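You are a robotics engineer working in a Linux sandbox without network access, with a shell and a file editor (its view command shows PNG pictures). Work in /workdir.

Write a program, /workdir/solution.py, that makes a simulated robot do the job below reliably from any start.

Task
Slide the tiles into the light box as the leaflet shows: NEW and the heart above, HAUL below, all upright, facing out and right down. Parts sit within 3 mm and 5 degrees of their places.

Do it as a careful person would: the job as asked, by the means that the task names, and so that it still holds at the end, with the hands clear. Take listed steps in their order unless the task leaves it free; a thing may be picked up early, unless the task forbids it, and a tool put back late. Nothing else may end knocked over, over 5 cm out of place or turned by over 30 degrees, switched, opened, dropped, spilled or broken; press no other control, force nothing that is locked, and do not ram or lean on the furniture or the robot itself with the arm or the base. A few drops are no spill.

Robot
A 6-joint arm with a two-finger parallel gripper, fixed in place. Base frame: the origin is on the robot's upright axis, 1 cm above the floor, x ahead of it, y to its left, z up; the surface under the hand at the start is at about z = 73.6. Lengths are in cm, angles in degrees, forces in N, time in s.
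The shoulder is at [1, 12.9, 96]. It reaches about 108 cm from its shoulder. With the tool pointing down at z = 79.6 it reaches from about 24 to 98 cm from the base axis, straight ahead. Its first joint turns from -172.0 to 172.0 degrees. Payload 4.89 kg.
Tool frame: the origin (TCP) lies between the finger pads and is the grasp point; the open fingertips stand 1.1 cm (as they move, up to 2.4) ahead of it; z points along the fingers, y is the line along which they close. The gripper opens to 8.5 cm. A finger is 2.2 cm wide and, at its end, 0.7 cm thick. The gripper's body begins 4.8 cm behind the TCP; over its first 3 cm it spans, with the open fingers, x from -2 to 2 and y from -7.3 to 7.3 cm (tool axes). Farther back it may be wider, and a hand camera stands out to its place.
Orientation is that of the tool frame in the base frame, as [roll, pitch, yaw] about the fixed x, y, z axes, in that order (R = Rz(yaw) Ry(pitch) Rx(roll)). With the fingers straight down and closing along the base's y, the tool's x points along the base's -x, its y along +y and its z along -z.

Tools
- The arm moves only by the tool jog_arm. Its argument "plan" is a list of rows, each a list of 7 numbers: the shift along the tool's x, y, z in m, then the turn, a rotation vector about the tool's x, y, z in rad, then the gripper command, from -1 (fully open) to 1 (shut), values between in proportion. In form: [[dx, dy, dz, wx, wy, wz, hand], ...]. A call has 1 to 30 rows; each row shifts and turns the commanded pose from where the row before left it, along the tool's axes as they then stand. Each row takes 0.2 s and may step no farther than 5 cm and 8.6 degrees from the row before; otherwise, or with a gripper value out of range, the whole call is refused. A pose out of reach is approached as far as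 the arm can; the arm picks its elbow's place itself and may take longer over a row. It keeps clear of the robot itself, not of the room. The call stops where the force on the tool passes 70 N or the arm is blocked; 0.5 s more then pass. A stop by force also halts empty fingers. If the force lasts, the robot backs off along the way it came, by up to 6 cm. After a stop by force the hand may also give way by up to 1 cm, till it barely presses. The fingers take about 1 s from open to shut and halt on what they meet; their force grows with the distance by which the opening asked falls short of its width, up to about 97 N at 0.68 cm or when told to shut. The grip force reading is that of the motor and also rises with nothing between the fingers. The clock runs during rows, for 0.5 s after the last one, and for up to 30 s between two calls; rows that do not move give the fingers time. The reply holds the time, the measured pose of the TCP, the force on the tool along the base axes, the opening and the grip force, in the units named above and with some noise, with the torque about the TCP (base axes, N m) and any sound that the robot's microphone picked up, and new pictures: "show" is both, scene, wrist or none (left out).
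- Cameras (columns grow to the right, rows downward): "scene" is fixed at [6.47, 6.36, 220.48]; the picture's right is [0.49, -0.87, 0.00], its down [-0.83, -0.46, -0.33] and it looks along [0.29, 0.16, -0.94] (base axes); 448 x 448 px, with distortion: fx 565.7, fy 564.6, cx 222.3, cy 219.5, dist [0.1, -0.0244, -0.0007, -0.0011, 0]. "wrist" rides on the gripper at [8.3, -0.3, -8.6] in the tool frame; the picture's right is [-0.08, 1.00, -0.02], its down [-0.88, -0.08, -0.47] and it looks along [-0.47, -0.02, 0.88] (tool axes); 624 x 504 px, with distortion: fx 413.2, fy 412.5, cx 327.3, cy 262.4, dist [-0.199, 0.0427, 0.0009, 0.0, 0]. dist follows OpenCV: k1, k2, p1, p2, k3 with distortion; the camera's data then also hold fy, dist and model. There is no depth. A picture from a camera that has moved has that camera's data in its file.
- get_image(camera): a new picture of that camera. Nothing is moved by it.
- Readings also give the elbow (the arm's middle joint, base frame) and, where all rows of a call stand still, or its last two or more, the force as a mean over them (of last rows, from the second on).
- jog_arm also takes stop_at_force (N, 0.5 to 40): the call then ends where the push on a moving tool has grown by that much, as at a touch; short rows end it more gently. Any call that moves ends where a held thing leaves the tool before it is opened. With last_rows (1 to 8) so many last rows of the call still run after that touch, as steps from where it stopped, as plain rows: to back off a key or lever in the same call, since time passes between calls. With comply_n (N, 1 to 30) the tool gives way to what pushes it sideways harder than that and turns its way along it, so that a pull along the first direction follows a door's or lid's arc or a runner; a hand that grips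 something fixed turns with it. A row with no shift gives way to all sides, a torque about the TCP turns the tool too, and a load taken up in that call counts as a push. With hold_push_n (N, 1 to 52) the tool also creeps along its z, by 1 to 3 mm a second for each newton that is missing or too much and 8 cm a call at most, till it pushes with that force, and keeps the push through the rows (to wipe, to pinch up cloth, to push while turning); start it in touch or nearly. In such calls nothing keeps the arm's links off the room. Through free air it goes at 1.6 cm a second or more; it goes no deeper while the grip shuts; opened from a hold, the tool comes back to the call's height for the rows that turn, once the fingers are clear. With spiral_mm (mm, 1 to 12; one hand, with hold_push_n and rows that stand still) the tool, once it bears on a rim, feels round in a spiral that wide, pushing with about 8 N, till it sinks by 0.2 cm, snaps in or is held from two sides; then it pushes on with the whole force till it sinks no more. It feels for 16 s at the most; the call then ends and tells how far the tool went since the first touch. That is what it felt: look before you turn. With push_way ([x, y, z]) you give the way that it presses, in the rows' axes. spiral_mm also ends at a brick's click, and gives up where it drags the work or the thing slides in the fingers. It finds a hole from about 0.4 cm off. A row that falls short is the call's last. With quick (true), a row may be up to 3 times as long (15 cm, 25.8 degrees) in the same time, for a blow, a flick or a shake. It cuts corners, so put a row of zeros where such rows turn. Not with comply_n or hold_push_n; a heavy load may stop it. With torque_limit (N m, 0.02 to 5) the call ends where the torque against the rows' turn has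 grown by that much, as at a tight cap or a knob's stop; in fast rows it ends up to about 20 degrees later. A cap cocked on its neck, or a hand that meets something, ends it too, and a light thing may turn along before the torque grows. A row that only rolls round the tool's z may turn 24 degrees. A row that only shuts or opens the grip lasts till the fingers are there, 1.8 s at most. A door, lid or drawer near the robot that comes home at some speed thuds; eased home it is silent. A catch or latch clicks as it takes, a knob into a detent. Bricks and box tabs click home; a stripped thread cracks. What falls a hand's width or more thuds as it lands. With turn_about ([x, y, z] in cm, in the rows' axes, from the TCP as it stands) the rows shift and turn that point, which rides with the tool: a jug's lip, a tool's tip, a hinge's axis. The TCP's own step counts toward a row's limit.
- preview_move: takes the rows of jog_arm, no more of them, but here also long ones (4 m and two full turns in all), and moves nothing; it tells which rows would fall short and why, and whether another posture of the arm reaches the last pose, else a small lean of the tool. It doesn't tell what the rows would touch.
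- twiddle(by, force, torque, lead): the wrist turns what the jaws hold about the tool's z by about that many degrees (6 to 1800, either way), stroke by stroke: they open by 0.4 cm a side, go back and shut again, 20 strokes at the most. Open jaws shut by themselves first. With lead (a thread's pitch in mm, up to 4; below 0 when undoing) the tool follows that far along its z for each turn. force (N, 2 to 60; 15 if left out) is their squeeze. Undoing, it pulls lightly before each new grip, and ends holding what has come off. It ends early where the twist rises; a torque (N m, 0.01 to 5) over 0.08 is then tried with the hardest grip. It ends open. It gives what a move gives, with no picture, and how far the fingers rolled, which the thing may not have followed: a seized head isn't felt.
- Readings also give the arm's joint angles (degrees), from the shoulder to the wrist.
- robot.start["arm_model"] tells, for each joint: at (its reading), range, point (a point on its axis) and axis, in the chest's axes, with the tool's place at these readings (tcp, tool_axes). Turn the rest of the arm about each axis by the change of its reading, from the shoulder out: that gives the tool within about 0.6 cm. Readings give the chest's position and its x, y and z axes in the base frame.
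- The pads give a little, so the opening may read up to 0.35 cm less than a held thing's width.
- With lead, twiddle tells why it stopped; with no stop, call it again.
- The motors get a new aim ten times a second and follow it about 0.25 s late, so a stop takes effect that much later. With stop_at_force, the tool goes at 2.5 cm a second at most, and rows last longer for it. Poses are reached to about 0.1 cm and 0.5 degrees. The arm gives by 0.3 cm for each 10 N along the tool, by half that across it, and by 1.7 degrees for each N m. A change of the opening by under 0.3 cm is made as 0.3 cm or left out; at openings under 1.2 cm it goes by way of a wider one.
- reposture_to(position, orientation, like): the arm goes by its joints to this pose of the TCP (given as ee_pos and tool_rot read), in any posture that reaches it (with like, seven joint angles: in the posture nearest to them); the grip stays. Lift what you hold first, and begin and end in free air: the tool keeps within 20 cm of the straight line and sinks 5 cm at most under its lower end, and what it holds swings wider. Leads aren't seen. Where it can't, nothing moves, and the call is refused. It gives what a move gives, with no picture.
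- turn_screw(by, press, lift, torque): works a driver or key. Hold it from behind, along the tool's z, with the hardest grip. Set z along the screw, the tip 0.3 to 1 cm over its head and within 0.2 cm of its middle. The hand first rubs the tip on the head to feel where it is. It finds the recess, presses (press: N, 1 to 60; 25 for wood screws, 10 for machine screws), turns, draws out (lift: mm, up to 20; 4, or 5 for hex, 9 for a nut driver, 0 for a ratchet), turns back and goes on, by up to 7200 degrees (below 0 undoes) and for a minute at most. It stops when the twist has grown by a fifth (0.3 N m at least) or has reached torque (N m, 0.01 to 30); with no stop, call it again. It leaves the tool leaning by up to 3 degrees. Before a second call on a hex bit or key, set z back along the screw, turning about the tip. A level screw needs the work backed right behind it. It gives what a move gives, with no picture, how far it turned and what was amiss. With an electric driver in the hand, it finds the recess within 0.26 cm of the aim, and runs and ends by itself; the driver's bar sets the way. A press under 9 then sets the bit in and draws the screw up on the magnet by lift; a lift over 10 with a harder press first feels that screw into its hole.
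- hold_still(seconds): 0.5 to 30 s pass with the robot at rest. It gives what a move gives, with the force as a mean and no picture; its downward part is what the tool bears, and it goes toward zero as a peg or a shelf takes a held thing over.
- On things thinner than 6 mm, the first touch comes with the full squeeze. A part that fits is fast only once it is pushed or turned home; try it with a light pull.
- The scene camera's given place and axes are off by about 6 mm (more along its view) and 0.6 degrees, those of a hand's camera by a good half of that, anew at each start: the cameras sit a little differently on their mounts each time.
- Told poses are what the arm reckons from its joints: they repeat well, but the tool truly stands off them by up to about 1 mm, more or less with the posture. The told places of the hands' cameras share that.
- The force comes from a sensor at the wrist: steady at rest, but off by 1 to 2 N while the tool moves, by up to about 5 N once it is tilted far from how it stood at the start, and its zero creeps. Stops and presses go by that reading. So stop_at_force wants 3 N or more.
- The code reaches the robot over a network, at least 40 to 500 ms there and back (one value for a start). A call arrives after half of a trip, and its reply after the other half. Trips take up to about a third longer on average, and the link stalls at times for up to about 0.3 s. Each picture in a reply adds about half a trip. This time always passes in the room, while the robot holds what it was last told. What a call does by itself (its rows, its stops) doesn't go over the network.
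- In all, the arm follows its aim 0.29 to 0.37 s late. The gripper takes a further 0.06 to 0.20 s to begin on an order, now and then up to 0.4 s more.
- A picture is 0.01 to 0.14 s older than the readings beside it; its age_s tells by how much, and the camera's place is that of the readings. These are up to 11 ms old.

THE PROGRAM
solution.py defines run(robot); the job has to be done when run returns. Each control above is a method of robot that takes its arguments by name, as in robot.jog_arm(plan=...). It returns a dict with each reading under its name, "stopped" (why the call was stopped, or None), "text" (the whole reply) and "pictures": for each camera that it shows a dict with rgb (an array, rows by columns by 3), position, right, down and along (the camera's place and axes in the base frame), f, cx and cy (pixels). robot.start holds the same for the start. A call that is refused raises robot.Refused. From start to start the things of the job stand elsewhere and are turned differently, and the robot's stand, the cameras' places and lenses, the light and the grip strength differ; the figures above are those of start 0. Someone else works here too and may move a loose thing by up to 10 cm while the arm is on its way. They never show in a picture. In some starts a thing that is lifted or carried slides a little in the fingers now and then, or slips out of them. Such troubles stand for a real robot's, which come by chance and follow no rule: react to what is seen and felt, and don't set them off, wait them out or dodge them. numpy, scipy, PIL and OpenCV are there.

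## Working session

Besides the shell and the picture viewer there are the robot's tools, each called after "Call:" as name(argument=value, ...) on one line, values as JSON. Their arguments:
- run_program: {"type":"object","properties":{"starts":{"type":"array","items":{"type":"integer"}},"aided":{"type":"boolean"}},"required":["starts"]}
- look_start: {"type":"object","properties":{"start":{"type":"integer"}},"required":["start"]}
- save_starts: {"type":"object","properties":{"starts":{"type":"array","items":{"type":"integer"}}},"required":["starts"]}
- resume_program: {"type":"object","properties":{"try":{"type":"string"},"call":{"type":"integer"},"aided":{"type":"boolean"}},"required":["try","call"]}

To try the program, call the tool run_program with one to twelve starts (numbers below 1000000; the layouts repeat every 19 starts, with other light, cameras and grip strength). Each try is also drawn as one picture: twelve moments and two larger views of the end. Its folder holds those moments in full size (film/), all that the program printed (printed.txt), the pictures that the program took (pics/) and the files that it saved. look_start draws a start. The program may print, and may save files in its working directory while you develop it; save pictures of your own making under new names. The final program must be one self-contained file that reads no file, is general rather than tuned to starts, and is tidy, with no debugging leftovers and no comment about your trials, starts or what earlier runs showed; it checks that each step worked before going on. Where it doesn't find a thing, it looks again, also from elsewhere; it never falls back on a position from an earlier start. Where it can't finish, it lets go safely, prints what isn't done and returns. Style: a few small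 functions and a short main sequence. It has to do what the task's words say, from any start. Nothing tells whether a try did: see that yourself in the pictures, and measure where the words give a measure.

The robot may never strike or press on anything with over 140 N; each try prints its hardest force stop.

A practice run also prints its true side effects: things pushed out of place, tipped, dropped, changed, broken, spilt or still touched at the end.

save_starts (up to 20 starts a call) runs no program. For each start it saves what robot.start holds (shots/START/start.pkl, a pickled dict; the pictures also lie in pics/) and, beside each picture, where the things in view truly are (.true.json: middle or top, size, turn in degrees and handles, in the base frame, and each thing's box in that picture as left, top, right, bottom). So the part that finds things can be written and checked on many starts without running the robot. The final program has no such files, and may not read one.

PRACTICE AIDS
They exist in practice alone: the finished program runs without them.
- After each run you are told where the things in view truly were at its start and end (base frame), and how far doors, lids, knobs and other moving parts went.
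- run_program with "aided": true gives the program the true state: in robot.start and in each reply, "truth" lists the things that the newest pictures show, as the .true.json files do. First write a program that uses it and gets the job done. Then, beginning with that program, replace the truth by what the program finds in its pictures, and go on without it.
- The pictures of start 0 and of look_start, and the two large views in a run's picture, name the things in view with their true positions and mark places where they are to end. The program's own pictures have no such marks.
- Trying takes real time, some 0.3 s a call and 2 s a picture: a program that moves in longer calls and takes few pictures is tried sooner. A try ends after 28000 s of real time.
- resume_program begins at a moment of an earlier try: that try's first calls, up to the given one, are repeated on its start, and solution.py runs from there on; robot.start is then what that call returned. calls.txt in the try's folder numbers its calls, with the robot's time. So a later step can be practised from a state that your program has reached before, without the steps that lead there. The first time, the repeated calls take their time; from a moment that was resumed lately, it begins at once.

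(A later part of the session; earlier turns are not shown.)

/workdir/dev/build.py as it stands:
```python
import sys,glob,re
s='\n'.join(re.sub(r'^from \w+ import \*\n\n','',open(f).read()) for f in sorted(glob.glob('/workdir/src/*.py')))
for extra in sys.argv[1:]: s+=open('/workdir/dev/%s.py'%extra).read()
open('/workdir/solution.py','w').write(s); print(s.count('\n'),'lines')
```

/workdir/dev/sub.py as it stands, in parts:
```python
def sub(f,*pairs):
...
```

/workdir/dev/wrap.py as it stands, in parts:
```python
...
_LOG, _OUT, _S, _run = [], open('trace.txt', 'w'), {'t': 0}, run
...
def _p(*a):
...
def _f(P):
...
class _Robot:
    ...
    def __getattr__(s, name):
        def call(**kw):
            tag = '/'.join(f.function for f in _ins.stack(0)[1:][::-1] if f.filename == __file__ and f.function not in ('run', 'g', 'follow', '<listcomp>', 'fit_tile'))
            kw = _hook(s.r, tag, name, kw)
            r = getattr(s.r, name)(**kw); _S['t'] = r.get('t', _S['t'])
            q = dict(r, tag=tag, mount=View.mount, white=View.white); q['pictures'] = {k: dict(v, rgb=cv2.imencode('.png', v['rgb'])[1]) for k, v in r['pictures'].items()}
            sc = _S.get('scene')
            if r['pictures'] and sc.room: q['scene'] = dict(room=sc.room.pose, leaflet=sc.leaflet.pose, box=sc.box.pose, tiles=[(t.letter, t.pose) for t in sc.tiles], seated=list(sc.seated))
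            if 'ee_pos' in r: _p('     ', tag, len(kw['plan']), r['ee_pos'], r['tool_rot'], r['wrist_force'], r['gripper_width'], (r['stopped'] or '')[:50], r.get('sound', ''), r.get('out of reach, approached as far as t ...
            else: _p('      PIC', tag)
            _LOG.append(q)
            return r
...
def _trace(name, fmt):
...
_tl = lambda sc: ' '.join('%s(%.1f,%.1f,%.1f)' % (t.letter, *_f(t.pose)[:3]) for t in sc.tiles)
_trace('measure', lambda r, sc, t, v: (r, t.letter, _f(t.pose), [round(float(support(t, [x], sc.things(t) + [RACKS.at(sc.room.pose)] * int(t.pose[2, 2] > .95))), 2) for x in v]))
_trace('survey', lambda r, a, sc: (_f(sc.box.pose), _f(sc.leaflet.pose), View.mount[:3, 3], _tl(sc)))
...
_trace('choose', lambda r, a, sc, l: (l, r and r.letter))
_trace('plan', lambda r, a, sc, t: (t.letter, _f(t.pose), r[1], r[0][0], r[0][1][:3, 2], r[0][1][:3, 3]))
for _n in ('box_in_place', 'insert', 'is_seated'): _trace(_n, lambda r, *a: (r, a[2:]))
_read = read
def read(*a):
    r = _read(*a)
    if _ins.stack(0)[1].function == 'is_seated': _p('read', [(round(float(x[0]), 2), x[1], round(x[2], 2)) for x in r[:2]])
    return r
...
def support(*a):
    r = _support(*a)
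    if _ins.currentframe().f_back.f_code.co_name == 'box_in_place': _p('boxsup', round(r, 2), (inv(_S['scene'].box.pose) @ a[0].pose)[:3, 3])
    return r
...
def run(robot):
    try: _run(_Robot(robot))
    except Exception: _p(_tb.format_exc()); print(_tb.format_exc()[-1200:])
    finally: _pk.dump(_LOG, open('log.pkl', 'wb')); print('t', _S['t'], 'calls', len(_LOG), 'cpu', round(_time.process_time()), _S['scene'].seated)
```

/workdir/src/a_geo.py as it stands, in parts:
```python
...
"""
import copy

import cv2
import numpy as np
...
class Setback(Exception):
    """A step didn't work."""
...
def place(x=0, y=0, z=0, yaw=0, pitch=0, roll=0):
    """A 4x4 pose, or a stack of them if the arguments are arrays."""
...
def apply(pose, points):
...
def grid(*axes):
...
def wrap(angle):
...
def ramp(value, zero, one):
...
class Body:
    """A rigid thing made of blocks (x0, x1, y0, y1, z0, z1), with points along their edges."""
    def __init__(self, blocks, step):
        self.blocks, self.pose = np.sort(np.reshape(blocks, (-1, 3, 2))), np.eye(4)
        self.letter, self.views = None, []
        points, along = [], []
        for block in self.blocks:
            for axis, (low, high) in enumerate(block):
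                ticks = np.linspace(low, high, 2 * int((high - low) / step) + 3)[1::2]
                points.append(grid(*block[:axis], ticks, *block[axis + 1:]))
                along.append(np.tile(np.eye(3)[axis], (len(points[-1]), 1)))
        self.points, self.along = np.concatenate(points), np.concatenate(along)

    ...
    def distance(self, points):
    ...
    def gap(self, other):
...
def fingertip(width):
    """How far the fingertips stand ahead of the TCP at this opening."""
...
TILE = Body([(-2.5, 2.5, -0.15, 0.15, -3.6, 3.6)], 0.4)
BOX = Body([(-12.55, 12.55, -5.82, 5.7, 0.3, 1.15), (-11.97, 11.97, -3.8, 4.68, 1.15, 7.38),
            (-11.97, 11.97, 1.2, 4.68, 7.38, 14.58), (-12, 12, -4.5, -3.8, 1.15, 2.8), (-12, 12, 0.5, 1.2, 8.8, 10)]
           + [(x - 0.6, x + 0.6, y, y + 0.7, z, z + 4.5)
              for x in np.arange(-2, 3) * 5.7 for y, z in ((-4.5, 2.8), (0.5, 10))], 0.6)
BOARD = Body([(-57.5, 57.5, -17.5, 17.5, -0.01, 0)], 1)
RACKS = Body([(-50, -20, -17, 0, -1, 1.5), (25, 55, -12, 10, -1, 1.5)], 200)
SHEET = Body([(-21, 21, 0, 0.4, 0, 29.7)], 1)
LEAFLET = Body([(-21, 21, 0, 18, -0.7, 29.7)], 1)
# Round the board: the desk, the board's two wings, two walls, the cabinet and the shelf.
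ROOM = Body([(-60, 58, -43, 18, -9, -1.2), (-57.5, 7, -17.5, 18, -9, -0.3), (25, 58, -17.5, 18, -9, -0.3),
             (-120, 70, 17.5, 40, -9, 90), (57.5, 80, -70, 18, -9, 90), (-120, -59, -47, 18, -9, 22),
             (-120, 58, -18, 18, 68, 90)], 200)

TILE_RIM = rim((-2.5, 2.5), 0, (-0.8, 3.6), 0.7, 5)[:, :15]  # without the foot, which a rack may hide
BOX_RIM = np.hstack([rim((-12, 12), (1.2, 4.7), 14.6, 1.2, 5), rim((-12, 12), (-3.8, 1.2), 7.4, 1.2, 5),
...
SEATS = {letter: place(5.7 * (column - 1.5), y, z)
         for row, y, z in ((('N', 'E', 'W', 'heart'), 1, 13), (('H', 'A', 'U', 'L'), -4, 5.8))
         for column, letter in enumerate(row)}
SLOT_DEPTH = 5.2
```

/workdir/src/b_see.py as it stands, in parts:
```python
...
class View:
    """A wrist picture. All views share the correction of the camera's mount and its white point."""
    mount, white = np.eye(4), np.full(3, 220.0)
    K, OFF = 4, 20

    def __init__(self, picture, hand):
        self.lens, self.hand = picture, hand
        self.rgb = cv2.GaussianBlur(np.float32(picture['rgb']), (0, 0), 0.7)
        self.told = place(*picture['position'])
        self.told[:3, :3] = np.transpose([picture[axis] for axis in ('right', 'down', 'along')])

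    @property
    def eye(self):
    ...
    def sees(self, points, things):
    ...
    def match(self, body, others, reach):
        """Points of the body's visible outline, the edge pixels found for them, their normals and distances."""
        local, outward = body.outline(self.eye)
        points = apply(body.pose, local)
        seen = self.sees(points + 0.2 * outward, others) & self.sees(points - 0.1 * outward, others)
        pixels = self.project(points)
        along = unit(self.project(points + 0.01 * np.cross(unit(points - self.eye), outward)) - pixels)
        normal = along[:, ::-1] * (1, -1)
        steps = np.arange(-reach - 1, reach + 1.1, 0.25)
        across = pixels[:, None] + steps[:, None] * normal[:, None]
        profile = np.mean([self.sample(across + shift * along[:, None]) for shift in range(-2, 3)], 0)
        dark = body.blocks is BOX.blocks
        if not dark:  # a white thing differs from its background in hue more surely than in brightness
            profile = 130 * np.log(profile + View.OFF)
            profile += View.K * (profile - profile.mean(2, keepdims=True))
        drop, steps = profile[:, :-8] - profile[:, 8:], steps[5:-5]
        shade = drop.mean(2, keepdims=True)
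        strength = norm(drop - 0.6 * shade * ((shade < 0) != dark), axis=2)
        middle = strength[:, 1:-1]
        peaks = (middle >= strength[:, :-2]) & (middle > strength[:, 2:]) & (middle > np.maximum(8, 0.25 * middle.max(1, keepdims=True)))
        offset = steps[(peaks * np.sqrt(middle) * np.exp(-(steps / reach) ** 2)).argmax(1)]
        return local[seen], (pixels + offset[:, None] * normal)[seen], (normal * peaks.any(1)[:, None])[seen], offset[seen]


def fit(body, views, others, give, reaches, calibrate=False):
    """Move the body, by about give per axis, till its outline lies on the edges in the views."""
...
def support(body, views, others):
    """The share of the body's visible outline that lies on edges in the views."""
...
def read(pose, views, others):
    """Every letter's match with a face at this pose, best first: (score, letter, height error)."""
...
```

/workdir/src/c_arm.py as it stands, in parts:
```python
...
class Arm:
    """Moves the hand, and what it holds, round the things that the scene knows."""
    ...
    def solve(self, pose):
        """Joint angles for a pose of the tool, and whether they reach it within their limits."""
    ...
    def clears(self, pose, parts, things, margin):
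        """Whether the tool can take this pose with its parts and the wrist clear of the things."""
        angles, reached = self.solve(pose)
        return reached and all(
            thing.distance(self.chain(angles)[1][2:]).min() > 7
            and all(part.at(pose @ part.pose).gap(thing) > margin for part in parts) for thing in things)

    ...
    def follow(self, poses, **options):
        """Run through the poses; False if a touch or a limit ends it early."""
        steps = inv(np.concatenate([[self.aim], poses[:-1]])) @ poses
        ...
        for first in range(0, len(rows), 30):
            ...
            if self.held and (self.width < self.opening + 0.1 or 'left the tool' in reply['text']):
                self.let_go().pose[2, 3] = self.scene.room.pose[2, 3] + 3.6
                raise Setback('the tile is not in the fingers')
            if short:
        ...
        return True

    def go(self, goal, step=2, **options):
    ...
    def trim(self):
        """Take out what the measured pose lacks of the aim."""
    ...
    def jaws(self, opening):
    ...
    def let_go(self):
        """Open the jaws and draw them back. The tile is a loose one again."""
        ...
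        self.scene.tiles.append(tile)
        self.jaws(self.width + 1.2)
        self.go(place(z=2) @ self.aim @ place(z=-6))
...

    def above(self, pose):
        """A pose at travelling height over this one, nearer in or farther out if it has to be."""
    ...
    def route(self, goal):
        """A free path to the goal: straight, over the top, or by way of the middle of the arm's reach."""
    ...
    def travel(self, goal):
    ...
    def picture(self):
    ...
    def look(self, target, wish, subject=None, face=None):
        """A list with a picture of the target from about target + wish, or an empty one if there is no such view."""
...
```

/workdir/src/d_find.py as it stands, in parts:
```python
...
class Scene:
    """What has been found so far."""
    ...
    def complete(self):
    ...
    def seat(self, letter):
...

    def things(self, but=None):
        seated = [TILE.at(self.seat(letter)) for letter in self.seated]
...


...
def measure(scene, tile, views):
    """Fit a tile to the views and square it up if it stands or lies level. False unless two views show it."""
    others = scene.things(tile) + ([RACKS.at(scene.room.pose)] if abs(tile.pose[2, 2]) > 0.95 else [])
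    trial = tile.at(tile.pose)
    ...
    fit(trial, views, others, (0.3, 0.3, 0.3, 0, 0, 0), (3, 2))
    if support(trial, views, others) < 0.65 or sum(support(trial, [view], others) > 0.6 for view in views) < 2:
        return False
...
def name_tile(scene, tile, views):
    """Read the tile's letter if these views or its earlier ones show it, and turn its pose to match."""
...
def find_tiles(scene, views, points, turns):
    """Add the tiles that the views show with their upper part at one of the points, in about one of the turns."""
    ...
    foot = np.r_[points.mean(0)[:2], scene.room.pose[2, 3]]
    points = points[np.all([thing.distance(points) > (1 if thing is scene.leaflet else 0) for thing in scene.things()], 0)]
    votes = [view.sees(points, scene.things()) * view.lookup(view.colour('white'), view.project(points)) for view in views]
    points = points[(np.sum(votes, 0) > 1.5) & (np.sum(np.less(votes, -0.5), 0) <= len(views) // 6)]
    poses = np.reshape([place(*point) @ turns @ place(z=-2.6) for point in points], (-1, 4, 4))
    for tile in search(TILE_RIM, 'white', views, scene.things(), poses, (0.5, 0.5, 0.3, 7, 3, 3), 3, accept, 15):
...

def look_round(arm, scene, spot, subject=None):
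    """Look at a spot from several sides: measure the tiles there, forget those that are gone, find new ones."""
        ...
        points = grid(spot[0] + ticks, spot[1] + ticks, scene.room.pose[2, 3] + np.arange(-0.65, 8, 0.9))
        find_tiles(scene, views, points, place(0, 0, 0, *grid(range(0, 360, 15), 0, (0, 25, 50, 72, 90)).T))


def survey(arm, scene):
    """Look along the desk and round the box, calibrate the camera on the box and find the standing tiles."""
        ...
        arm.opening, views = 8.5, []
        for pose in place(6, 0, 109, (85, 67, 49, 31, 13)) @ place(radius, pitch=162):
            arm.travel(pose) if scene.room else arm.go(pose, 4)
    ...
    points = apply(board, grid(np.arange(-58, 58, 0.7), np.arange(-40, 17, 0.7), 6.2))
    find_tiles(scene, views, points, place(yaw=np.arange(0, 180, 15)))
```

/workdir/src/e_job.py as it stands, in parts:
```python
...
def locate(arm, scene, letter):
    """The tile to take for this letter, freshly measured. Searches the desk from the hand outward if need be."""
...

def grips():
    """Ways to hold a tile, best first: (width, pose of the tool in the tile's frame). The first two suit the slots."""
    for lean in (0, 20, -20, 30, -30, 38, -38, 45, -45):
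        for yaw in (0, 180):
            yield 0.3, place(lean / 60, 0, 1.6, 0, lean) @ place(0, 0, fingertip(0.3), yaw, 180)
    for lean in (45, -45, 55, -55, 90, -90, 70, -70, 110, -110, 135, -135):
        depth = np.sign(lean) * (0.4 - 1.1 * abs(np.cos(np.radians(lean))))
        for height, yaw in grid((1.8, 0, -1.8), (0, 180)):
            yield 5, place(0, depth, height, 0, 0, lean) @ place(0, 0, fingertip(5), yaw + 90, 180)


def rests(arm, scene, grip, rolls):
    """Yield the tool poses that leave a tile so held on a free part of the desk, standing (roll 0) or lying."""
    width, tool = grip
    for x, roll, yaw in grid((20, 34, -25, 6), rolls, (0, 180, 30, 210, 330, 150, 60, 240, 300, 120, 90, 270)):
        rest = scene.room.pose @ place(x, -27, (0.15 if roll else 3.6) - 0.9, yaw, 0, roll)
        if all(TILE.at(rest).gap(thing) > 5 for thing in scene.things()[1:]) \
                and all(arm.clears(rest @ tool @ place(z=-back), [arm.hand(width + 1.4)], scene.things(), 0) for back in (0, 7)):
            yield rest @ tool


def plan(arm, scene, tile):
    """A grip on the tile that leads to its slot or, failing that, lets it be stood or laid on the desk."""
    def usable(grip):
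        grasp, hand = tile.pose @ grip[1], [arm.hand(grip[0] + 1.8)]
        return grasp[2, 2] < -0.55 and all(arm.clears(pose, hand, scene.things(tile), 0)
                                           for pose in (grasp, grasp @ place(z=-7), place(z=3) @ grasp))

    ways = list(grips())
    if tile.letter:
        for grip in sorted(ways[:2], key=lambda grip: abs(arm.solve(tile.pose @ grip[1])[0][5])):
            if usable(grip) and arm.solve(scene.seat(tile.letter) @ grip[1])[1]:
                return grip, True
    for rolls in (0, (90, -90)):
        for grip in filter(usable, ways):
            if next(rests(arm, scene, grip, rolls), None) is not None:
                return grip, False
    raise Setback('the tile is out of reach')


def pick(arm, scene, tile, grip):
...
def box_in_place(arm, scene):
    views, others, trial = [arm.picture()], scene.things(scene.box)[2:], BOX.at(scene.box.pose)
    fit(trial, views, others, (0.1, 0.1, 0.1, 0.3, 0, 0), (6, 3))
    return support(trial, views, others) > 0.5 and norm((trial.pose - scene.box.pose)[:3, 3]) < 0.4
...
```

View /workdir/dev/a.png

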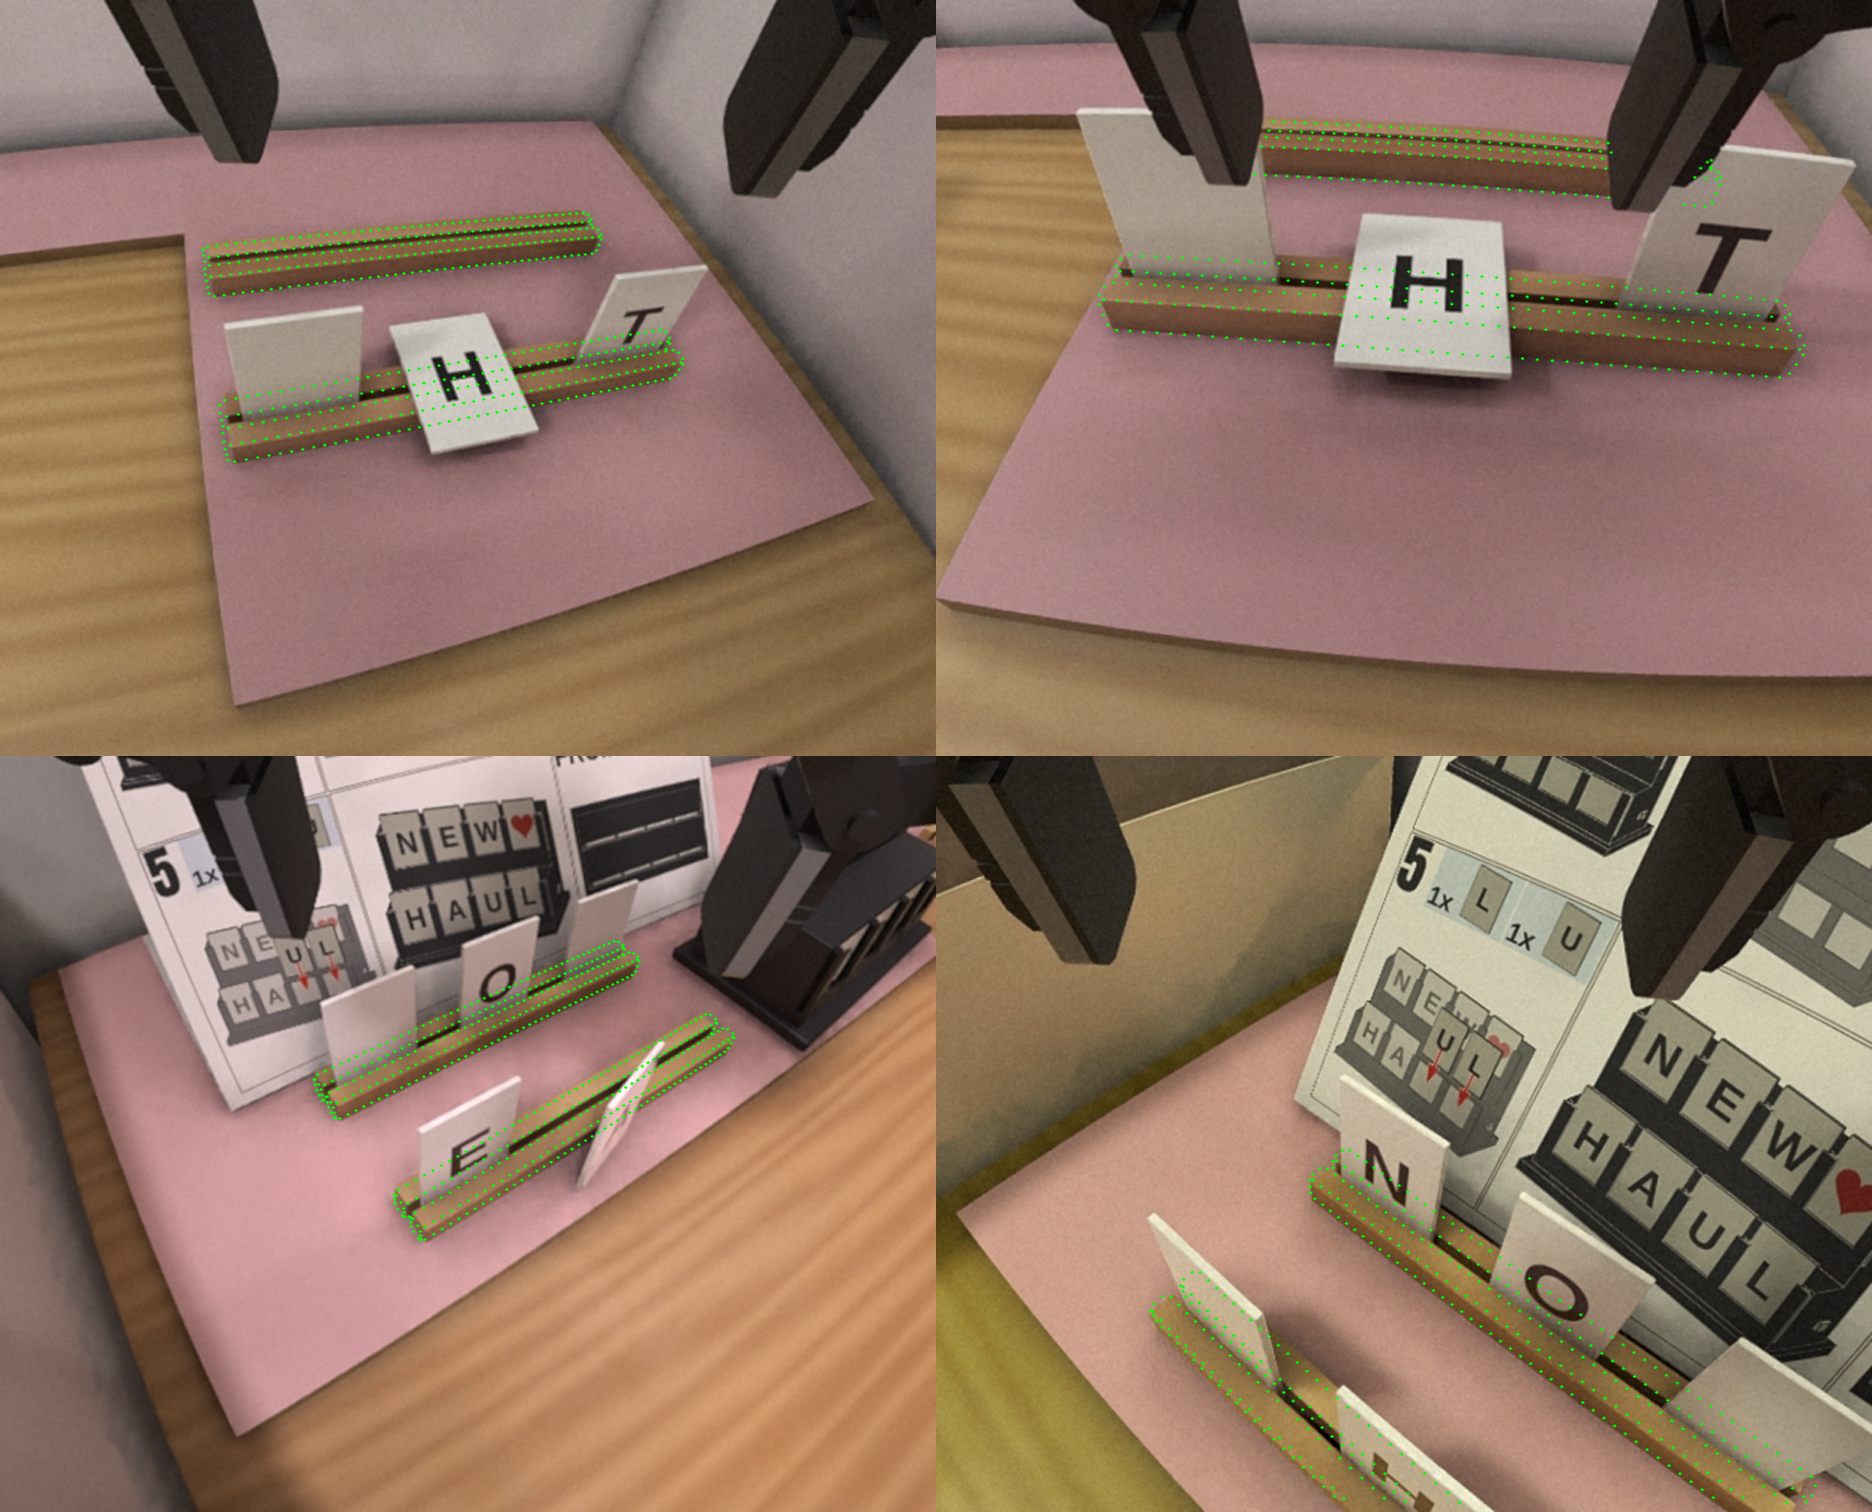

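```bash
cd /workdir && python3 - <<'EOF'
import sys; sys.path.insert(0,'dev')
from sub import sub
sub('src/b_see.py',"    K, OFF = 4, 20\n","","View.OFF","50","View.K","6")
sub('src/a_geo.py',"RACKS = Body([(-50, -20, -17, 0, -1, 1.5), (25, 55, -12, 10, -1, 1.5)], 200)\n","",
"# Round the board: the desk, the board's two wings, two walls, the cabinet and the shelf.","# From the board's middle: the desk, the board's two wings, two walls, the cabinet, the shelf and the racks' rails.",
"             (-120, 58, -18, 18, 68, 90)], 200)","""             (-120, 58, -18, 18, 68, 90)]
            + [(x - 11.1, x + 11.1, y + 0.35 * side, y + 1.2 * side, -1, 1.2)
               for x, y in ((-35, -13), (-35, -4.5), (38.5, -6.5), (38.5, 3.5)) for side in (-1, 1)], 200)""",
"self.letter, self.views = None, []","self.letter, self.views, self.misses = None, [], 0",
"import copy\n","import copy\nfrom itertools import islice\n",
"SLOT_DEPTH = 5.2\n","""SLOT_DEPTH = 5.2
# How a tile can rest on the desk, best first: upright, flat, on its side.
RESTS = ([place(z=3.6)], place(z=0.15, roll=(-90, 90)), place(z=2.5, pitch=(-90, 90)))
PLAY = 1.3  # how much wider than a tile the jaws open
""")
sub('src/c_arm.py',"self.jaws(self.width + 1.2)","self.jaws(min(self.width + PLAY, 8.5))",
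"""                self.let_go().pose[2, 3] = self.scene.room.pose[2, 3] + 3.6
""","""                self.scene.sink(self.let_go())
""")
sub('src/d_find.py',
"    def things(self","""    def sink(self, tile):
        \"\"\"Expect a falling tile on whatever is under it.\"\"\"
        while tile.pose[2, 3] > self.room.pose[2, 3] + 3.7 and min(tile.gap(self.box), tile.gap(self.leaflet)) > 0:
            tile.pose = place(z=-0.2) @ tile.pose

    def things(self""",
("    others = scene.things(tile) + (","    fit(trial"),"    trial, others = tile.at(tile.pose), scene.things(tile)\n",
"support(trial, views, others) < 0.65","support(trial, views, others) < 0.7",
("def look_round(","def survey("),'''def look_round(arm, scene, spot, subject):
    """Look at a spot till the subject is measured. Failing that, forget tiles that are gone and find new ones."""
    views = []
    for wish in ((9, -13, 21), (-9, -13, 21), (0, -20, 28), (0, 4, 32)):
        views += arm.look(spot, scene.room.pose[:3, :3] @ wish, subject)
        if subject and len(views) > 1 and measure(scene, subject, views):
            return name_tile(scene, subject, views)
    for tile in list(scene.tiles):
        in_view = sum(view.sees(apply(tile.pose, TILE_RIM[2]), scene.things(tile)).all() for view in views) > 2
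        if tile is subject or in_view and not measure(scene, tile, views):
            scene.tiles.remove(tile)
    if views and not scene.complete():
        ticks = np.arange(-14, 14.1, 0.8)
        points = grid(spot[0] + ticks, spot[1] + ticks, scene.room.pose[2, 3] + np.arange(-0.65, 18, 0.9))
        points = points[(points[:, 2] < scene.room.pose[2, 3] + 8) | (scene.box.distance(points) < 2.5)]
        find_tiles(scene, views, points, place(0, 0, 0, *grid(range(0, 360, 15), 0, (0, 25, 50, 72, 90)).T))


''',
"(85, 67, 49, 31, 13)","(13, 31, 49, 67, 85)",
"    points = points[np.all([thing.distance(points) > (1 if thing is scene.leaflet else 0) for thing in scene.things()], 0)]\n",
"    points = points[np.all([thing.distance(points) > (0 if thing in (scene.room, scene.box) else 0.6) for thing in scene.things()], 0)]\n")
sub('src/d_find.py',"find_tiles(scene, views, points, place(0, 0, 0, *grid(range(0, 360, 15), 0, (0, 25, 50, 72, 90)).T))",
"""leans = place(0, 0, 0, *grid(range(0, 360, 15), 0, (5, 25, 50, 72, 90)).T)
        find_tiles(scene, views, points, np.concatenate([leans @ place(z=-2.6), leans @ place(-2.6, 0, -1.5, 0, 90)]))""",
"place(*point) @ turns @ place(z=-2.6)","place(*point) @ turns",
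"place(yaw=np.arange(0, 180, 15)))","place(z=-2.6, yaw=range(0, 180, 15)))")
sub('src/e_job.py',("def grips(",None),'''def grips():
    """Ways to hold a tile, best first: (width, pose of the tool in the tile's frame). The first two suit the slots."""
    for lean, yaw in grid((0, 20, -20, 30, -30, 38, -38, 45, -45, 90, -90, 135, -135), (0, 180)):
        tip = place(pitch=lean)[:3, 2] * (1, 0, 1.6)
        yield 0.3, place(*tip, 0, lean) @ place(0, 0, fingertip(0.3), yaw, 180)
    for width, turn, end in ((5, 0, 2), (7.2, 90, 1.2)):
        for lean, side, along, yaw in grid((45, 55, 90, 70, 110, 135), (1, -1), (end, 0, -end), (90, 270)):
            depth = 0.5 - 1.1 * abs(np.cos(np.radians(lean)))
            yield width, place(pitch=turn) @ place(0, side * depth, along, 0, 0, side * lean) @ place(0, 0, fingertip(width), yaw, 180)


def rests(arm, scene, width, tool, stances):
    """Yield the poses on free parts of the desk in which a tile so held can be left."""
    for x, yaw in grid((20, 36, -30, 4), (0, 180, 30, 210, 330, 150, 60, 240, 300, 120, 90, 270)):
        for rest in scene.room.pose @ place(x, -27, -0.9, yaw) @ stances:
            if (rest @ tool)[2, 2] < -0.55 and all(TILE.at(rest).gap(thing) > 5 for thing in scene.things()[1:]) \\
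                    and all(arm.clears(rest @ tool @ place(z=-back), [arm.hand(width + PLAY)], scene.things(), -0.1) for back in (0, 7)):
                yield rest


def plans(arm, scene, tile):
    """Yield (width, tool, to_slot): grips that lead to the tile's slot, then those that lead to the desk."""
    def usable(grip):
        grasp, hand = tile.pose @ grip[1], [arm.hand(grip[0] + PLAY)]
        return grasp[2, 2] < -0.55 and all(arm.clears(pose, hand, scene.things(tile), 0)
                                           for pose in (grasp, grasp @ place(z=-7), place(z=3) @ grasp))

    for width, tool in filter(usable, islice(grips(), 2 if tile.letter else 0)):
        if arm.solve(scene.seat(tile.letter) @ tool)[1]:
            yield width, tool, True
    for stances in RESTS:
        for width, tool in filter(usable, grips()):
            for _ in islice(rests(arm, scene, width, tool, stances), 1):
                yield width, tool, False


def pick(arm, scene, tile):
    """Lift the tile, with another grip after each miss. True if it is held fit for its slot."""
    options = list(islice(plans(arm, scene, tile), 1 + 2 * tile.misses))
    if not options:
        raise Setback('the tile is out of reach')
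    width, tool, to_slot = options[-1]
    tile.misses += 1
    arm.jaws(width + PLAY)
    arm.travel(tile.pose @ tool @ place(z=-7))
    view = arm.picture()
    if not measure(scene, tile, tile.views[-3:] + [view]) or support(tile, [view], scene.things(tile)) < 0.3:
        raise Setback('the tile is not where it was')
    grasp = tile.pose @ tool
    arm.go(grasp @ place(z=-3.5))
    arm.trim()
    arm.go(grasp @ place(z=0.2), 0.3, stop_at_force=5)
    if norm((arm.aim - grasp)[:3, 3]) > 0.9:
        arm.go(grasp @ place(z=-7))
        raise Setback('the fingers met something')
    arm.go(arm.aim @ place(z=-0.2))
    arm.jaws(max(width - 0.5, 0))
    scene.tiles.remove(tile)
    arm.held = TILE.at(inv(tool))
    arm.held.letter = tile.letter
    arm.go(place(z=3) @ arm.aim, 1)
    return to_slot


def measure_in_hand(arm):
    """See how a tile that is held by its edges sits between the fingers."""
    views, tile = [arm.picture()], TILE.at(arm.pose @ arm.held.pose)
    fit(tile, views, [], (0.2, 0.5, 0.5, 2, 1, 5), (30, 20, 12, 6, 3))
    if support(tile, views, []) > 0.55:
        arm.held.pose = inv(arm.pose) @ tile.pose


def put_down(arm, scene):
    """Leave the held tile on the desk, as nearly upright as the grip allows."""
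    for stances in RESTS:
        for rest in rests(arm, scene, arm.width, inv(arm.held.pose), stances):
            if (path := arm.route(place(z=2.5) @ rest @ inv(arm.held.pose))) is not None and arm.follow(path):
                if arm.width > 1:
                    measure_in_hand(arm)
                arm.go(place(z=1.8) @ rest @ inv(arm.held.pose))
                arm.trim()
                arm.go(place(z=-2.8) @ arm.aim, 0.15, stop_at_force=4)
                return arm.let_go()
    raise Setback('there is no room to put the tile down')


def track_box(arm, scene):
    """Follow small shifts of the box. False if it isn't about where it was."""
    views, others, trial = [arm.picture()], scene.things(scene.box)[2:], BOX.at(scene.box.pose)
    fit(trial, views, others, (0.1, 0.1, 0, 0.3, 0, 0), (8, 5, 3))
    if support(trial, views, others) < 0.55:
        return False
    scene.box.pose = trial.pose
    return True


def insert(arm, scene, letter):
    """Feel the held tile into its slot, lower it as far as the hand can go and let it slide home."""
    def at(depth, right=0, back=-0.2):
        return scene.seat(letter) @ place(right, back, SLOT_DEPTH - depth) @ inv(arm.held.pose)

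    arm.travel(arm.above(at(-3)))
    depths = np.arange(-2, 1.7, 0.2)
    for right, back in grid((0, 0.25, -0.25), (-0.2, -0.32, -0.06)):
        if not track_box(arm, scene):
            break
        arm.go(at(-2.2, right, back))
        arm.trim()
        if arm.follow(at(depths, right, back + 0.15 * ramp(depths, 0.6, 1.4)), stop_at_force=9):
            arm.go(at(4.8 if SEATS[letter][2, 3] > 10 else 2.1, right, back + 0.15), 0.4, stop_at_force=9)
            if not track_box(arm, scene):
                break
            return scene.tiles.remove(arm.let_go())
        arm.go(at(-2.2, right, back))
    arm.go(arm.above(arm.aim))
    raise Setback('the slot is not where it was')


def unseated(arm, scene, letters):
    """Those of the letters that don't show upright in their windows, at the height of a tile that is right down."""
    def shows(letter):
        readings = read(scene.seat(letter), views, [])
        return any(score > 0.75 and shown == letter and rise < 0.21 for score, shown, rise in readings[:1])

    for wish in ((0, -21, 19), (9, -19, 19), (-9, -19, 19)):
        views = arm.look(scene.box.pose[:3, 3] + (0, 0, 9), scene.box.pose[:3, :3] @ wish, scene.box) if letters else []
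        letters = [letter for letter in letters if not shows(letter)]
    return letters


def fit_tile(arm, scene, letter):
    for _ in range(12):
        try:
            if arm.held:
                put_down(arm, scene)
                survey(arm, scene)
            if not pick(arm, scene, locate(arm, scene, letter)):
                put_down(arm, scene)
                continue
            insert(arm, scene, letter)
            if not unseated(arm, scene, [letter]):
                return scene.seated.append(letter)
        except Setback as reason:
            print(f'{letter}: {reason}')
            if 'sight' in str(reason):
                break
    raise Setback(f'{letter} could not be fitted')


def run(robot):
    scene = Scene()
    arm = Arm(robot, scene)
    try:
        survey(arm, scene)
        for letter in SEATS:
            fit_tile(arm, scene, letter)
        print('Not seated:', unseated(arm, scene, list(SEATS)))
    except (Setback, robot.Refused) as reason:
        print(f'Stopped: {reason}. Not done:', *[letter for letter in SEATS if letter not in scene.seated])
''')
sub('dev/wrap.py'," + [RACKS.at(sc.room.pose)] * int(t.pose[2, 2] > .95)","",
("_trace('plan'","_read = read"),'''_plans = plans
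def plans(a, sc, t):
    for r in _plans(a, sc, t):
        _p('plan', t.letter, _f(t.pose), r[2], r[0], r[1][:3, 2], r[1][:3, 3]); yield r
for _n in ('insert', 'unseated'): _trace(_n, lambda r, *a: (r, a[2:]))
''',"== 'is_seated'","== 'shows'","== 'box_in_place'","== 'track_box'",
"    return r\n_init","    if _ins.currentframe().f_back.f_code.co_name == 'measure_in_hand': _p('inhand', round(r, 2), _f(a[0].pose))\n    return r\n_init",
"_S['t'] = r.get('t', _S['t'])","_S['t'] = r.get('t', _S['t']); _S['truth'] = r.get('truth') or _S.get('truth', [])",
"else: _p('      PIC', tag)","""else: _p('      PIC', tag, *['%s%s y%d t%d' % (t['name'].split()[-2], _f(place(*t['centre']))[:3], t['yaw'], t['tilt']) for t in r.get('truth', []) if 'tile' in t['name'] and t.get('tilt', 0) > 1])""",
"'cpu', round(_time.process_time()),","'cpu', round(_time.process_time()), 'MB', __import__('resource').getrusage(0).ru_maxrss // 1000,")
EOF
python3 dev/build.py wrap
```

```text
882 lines
```

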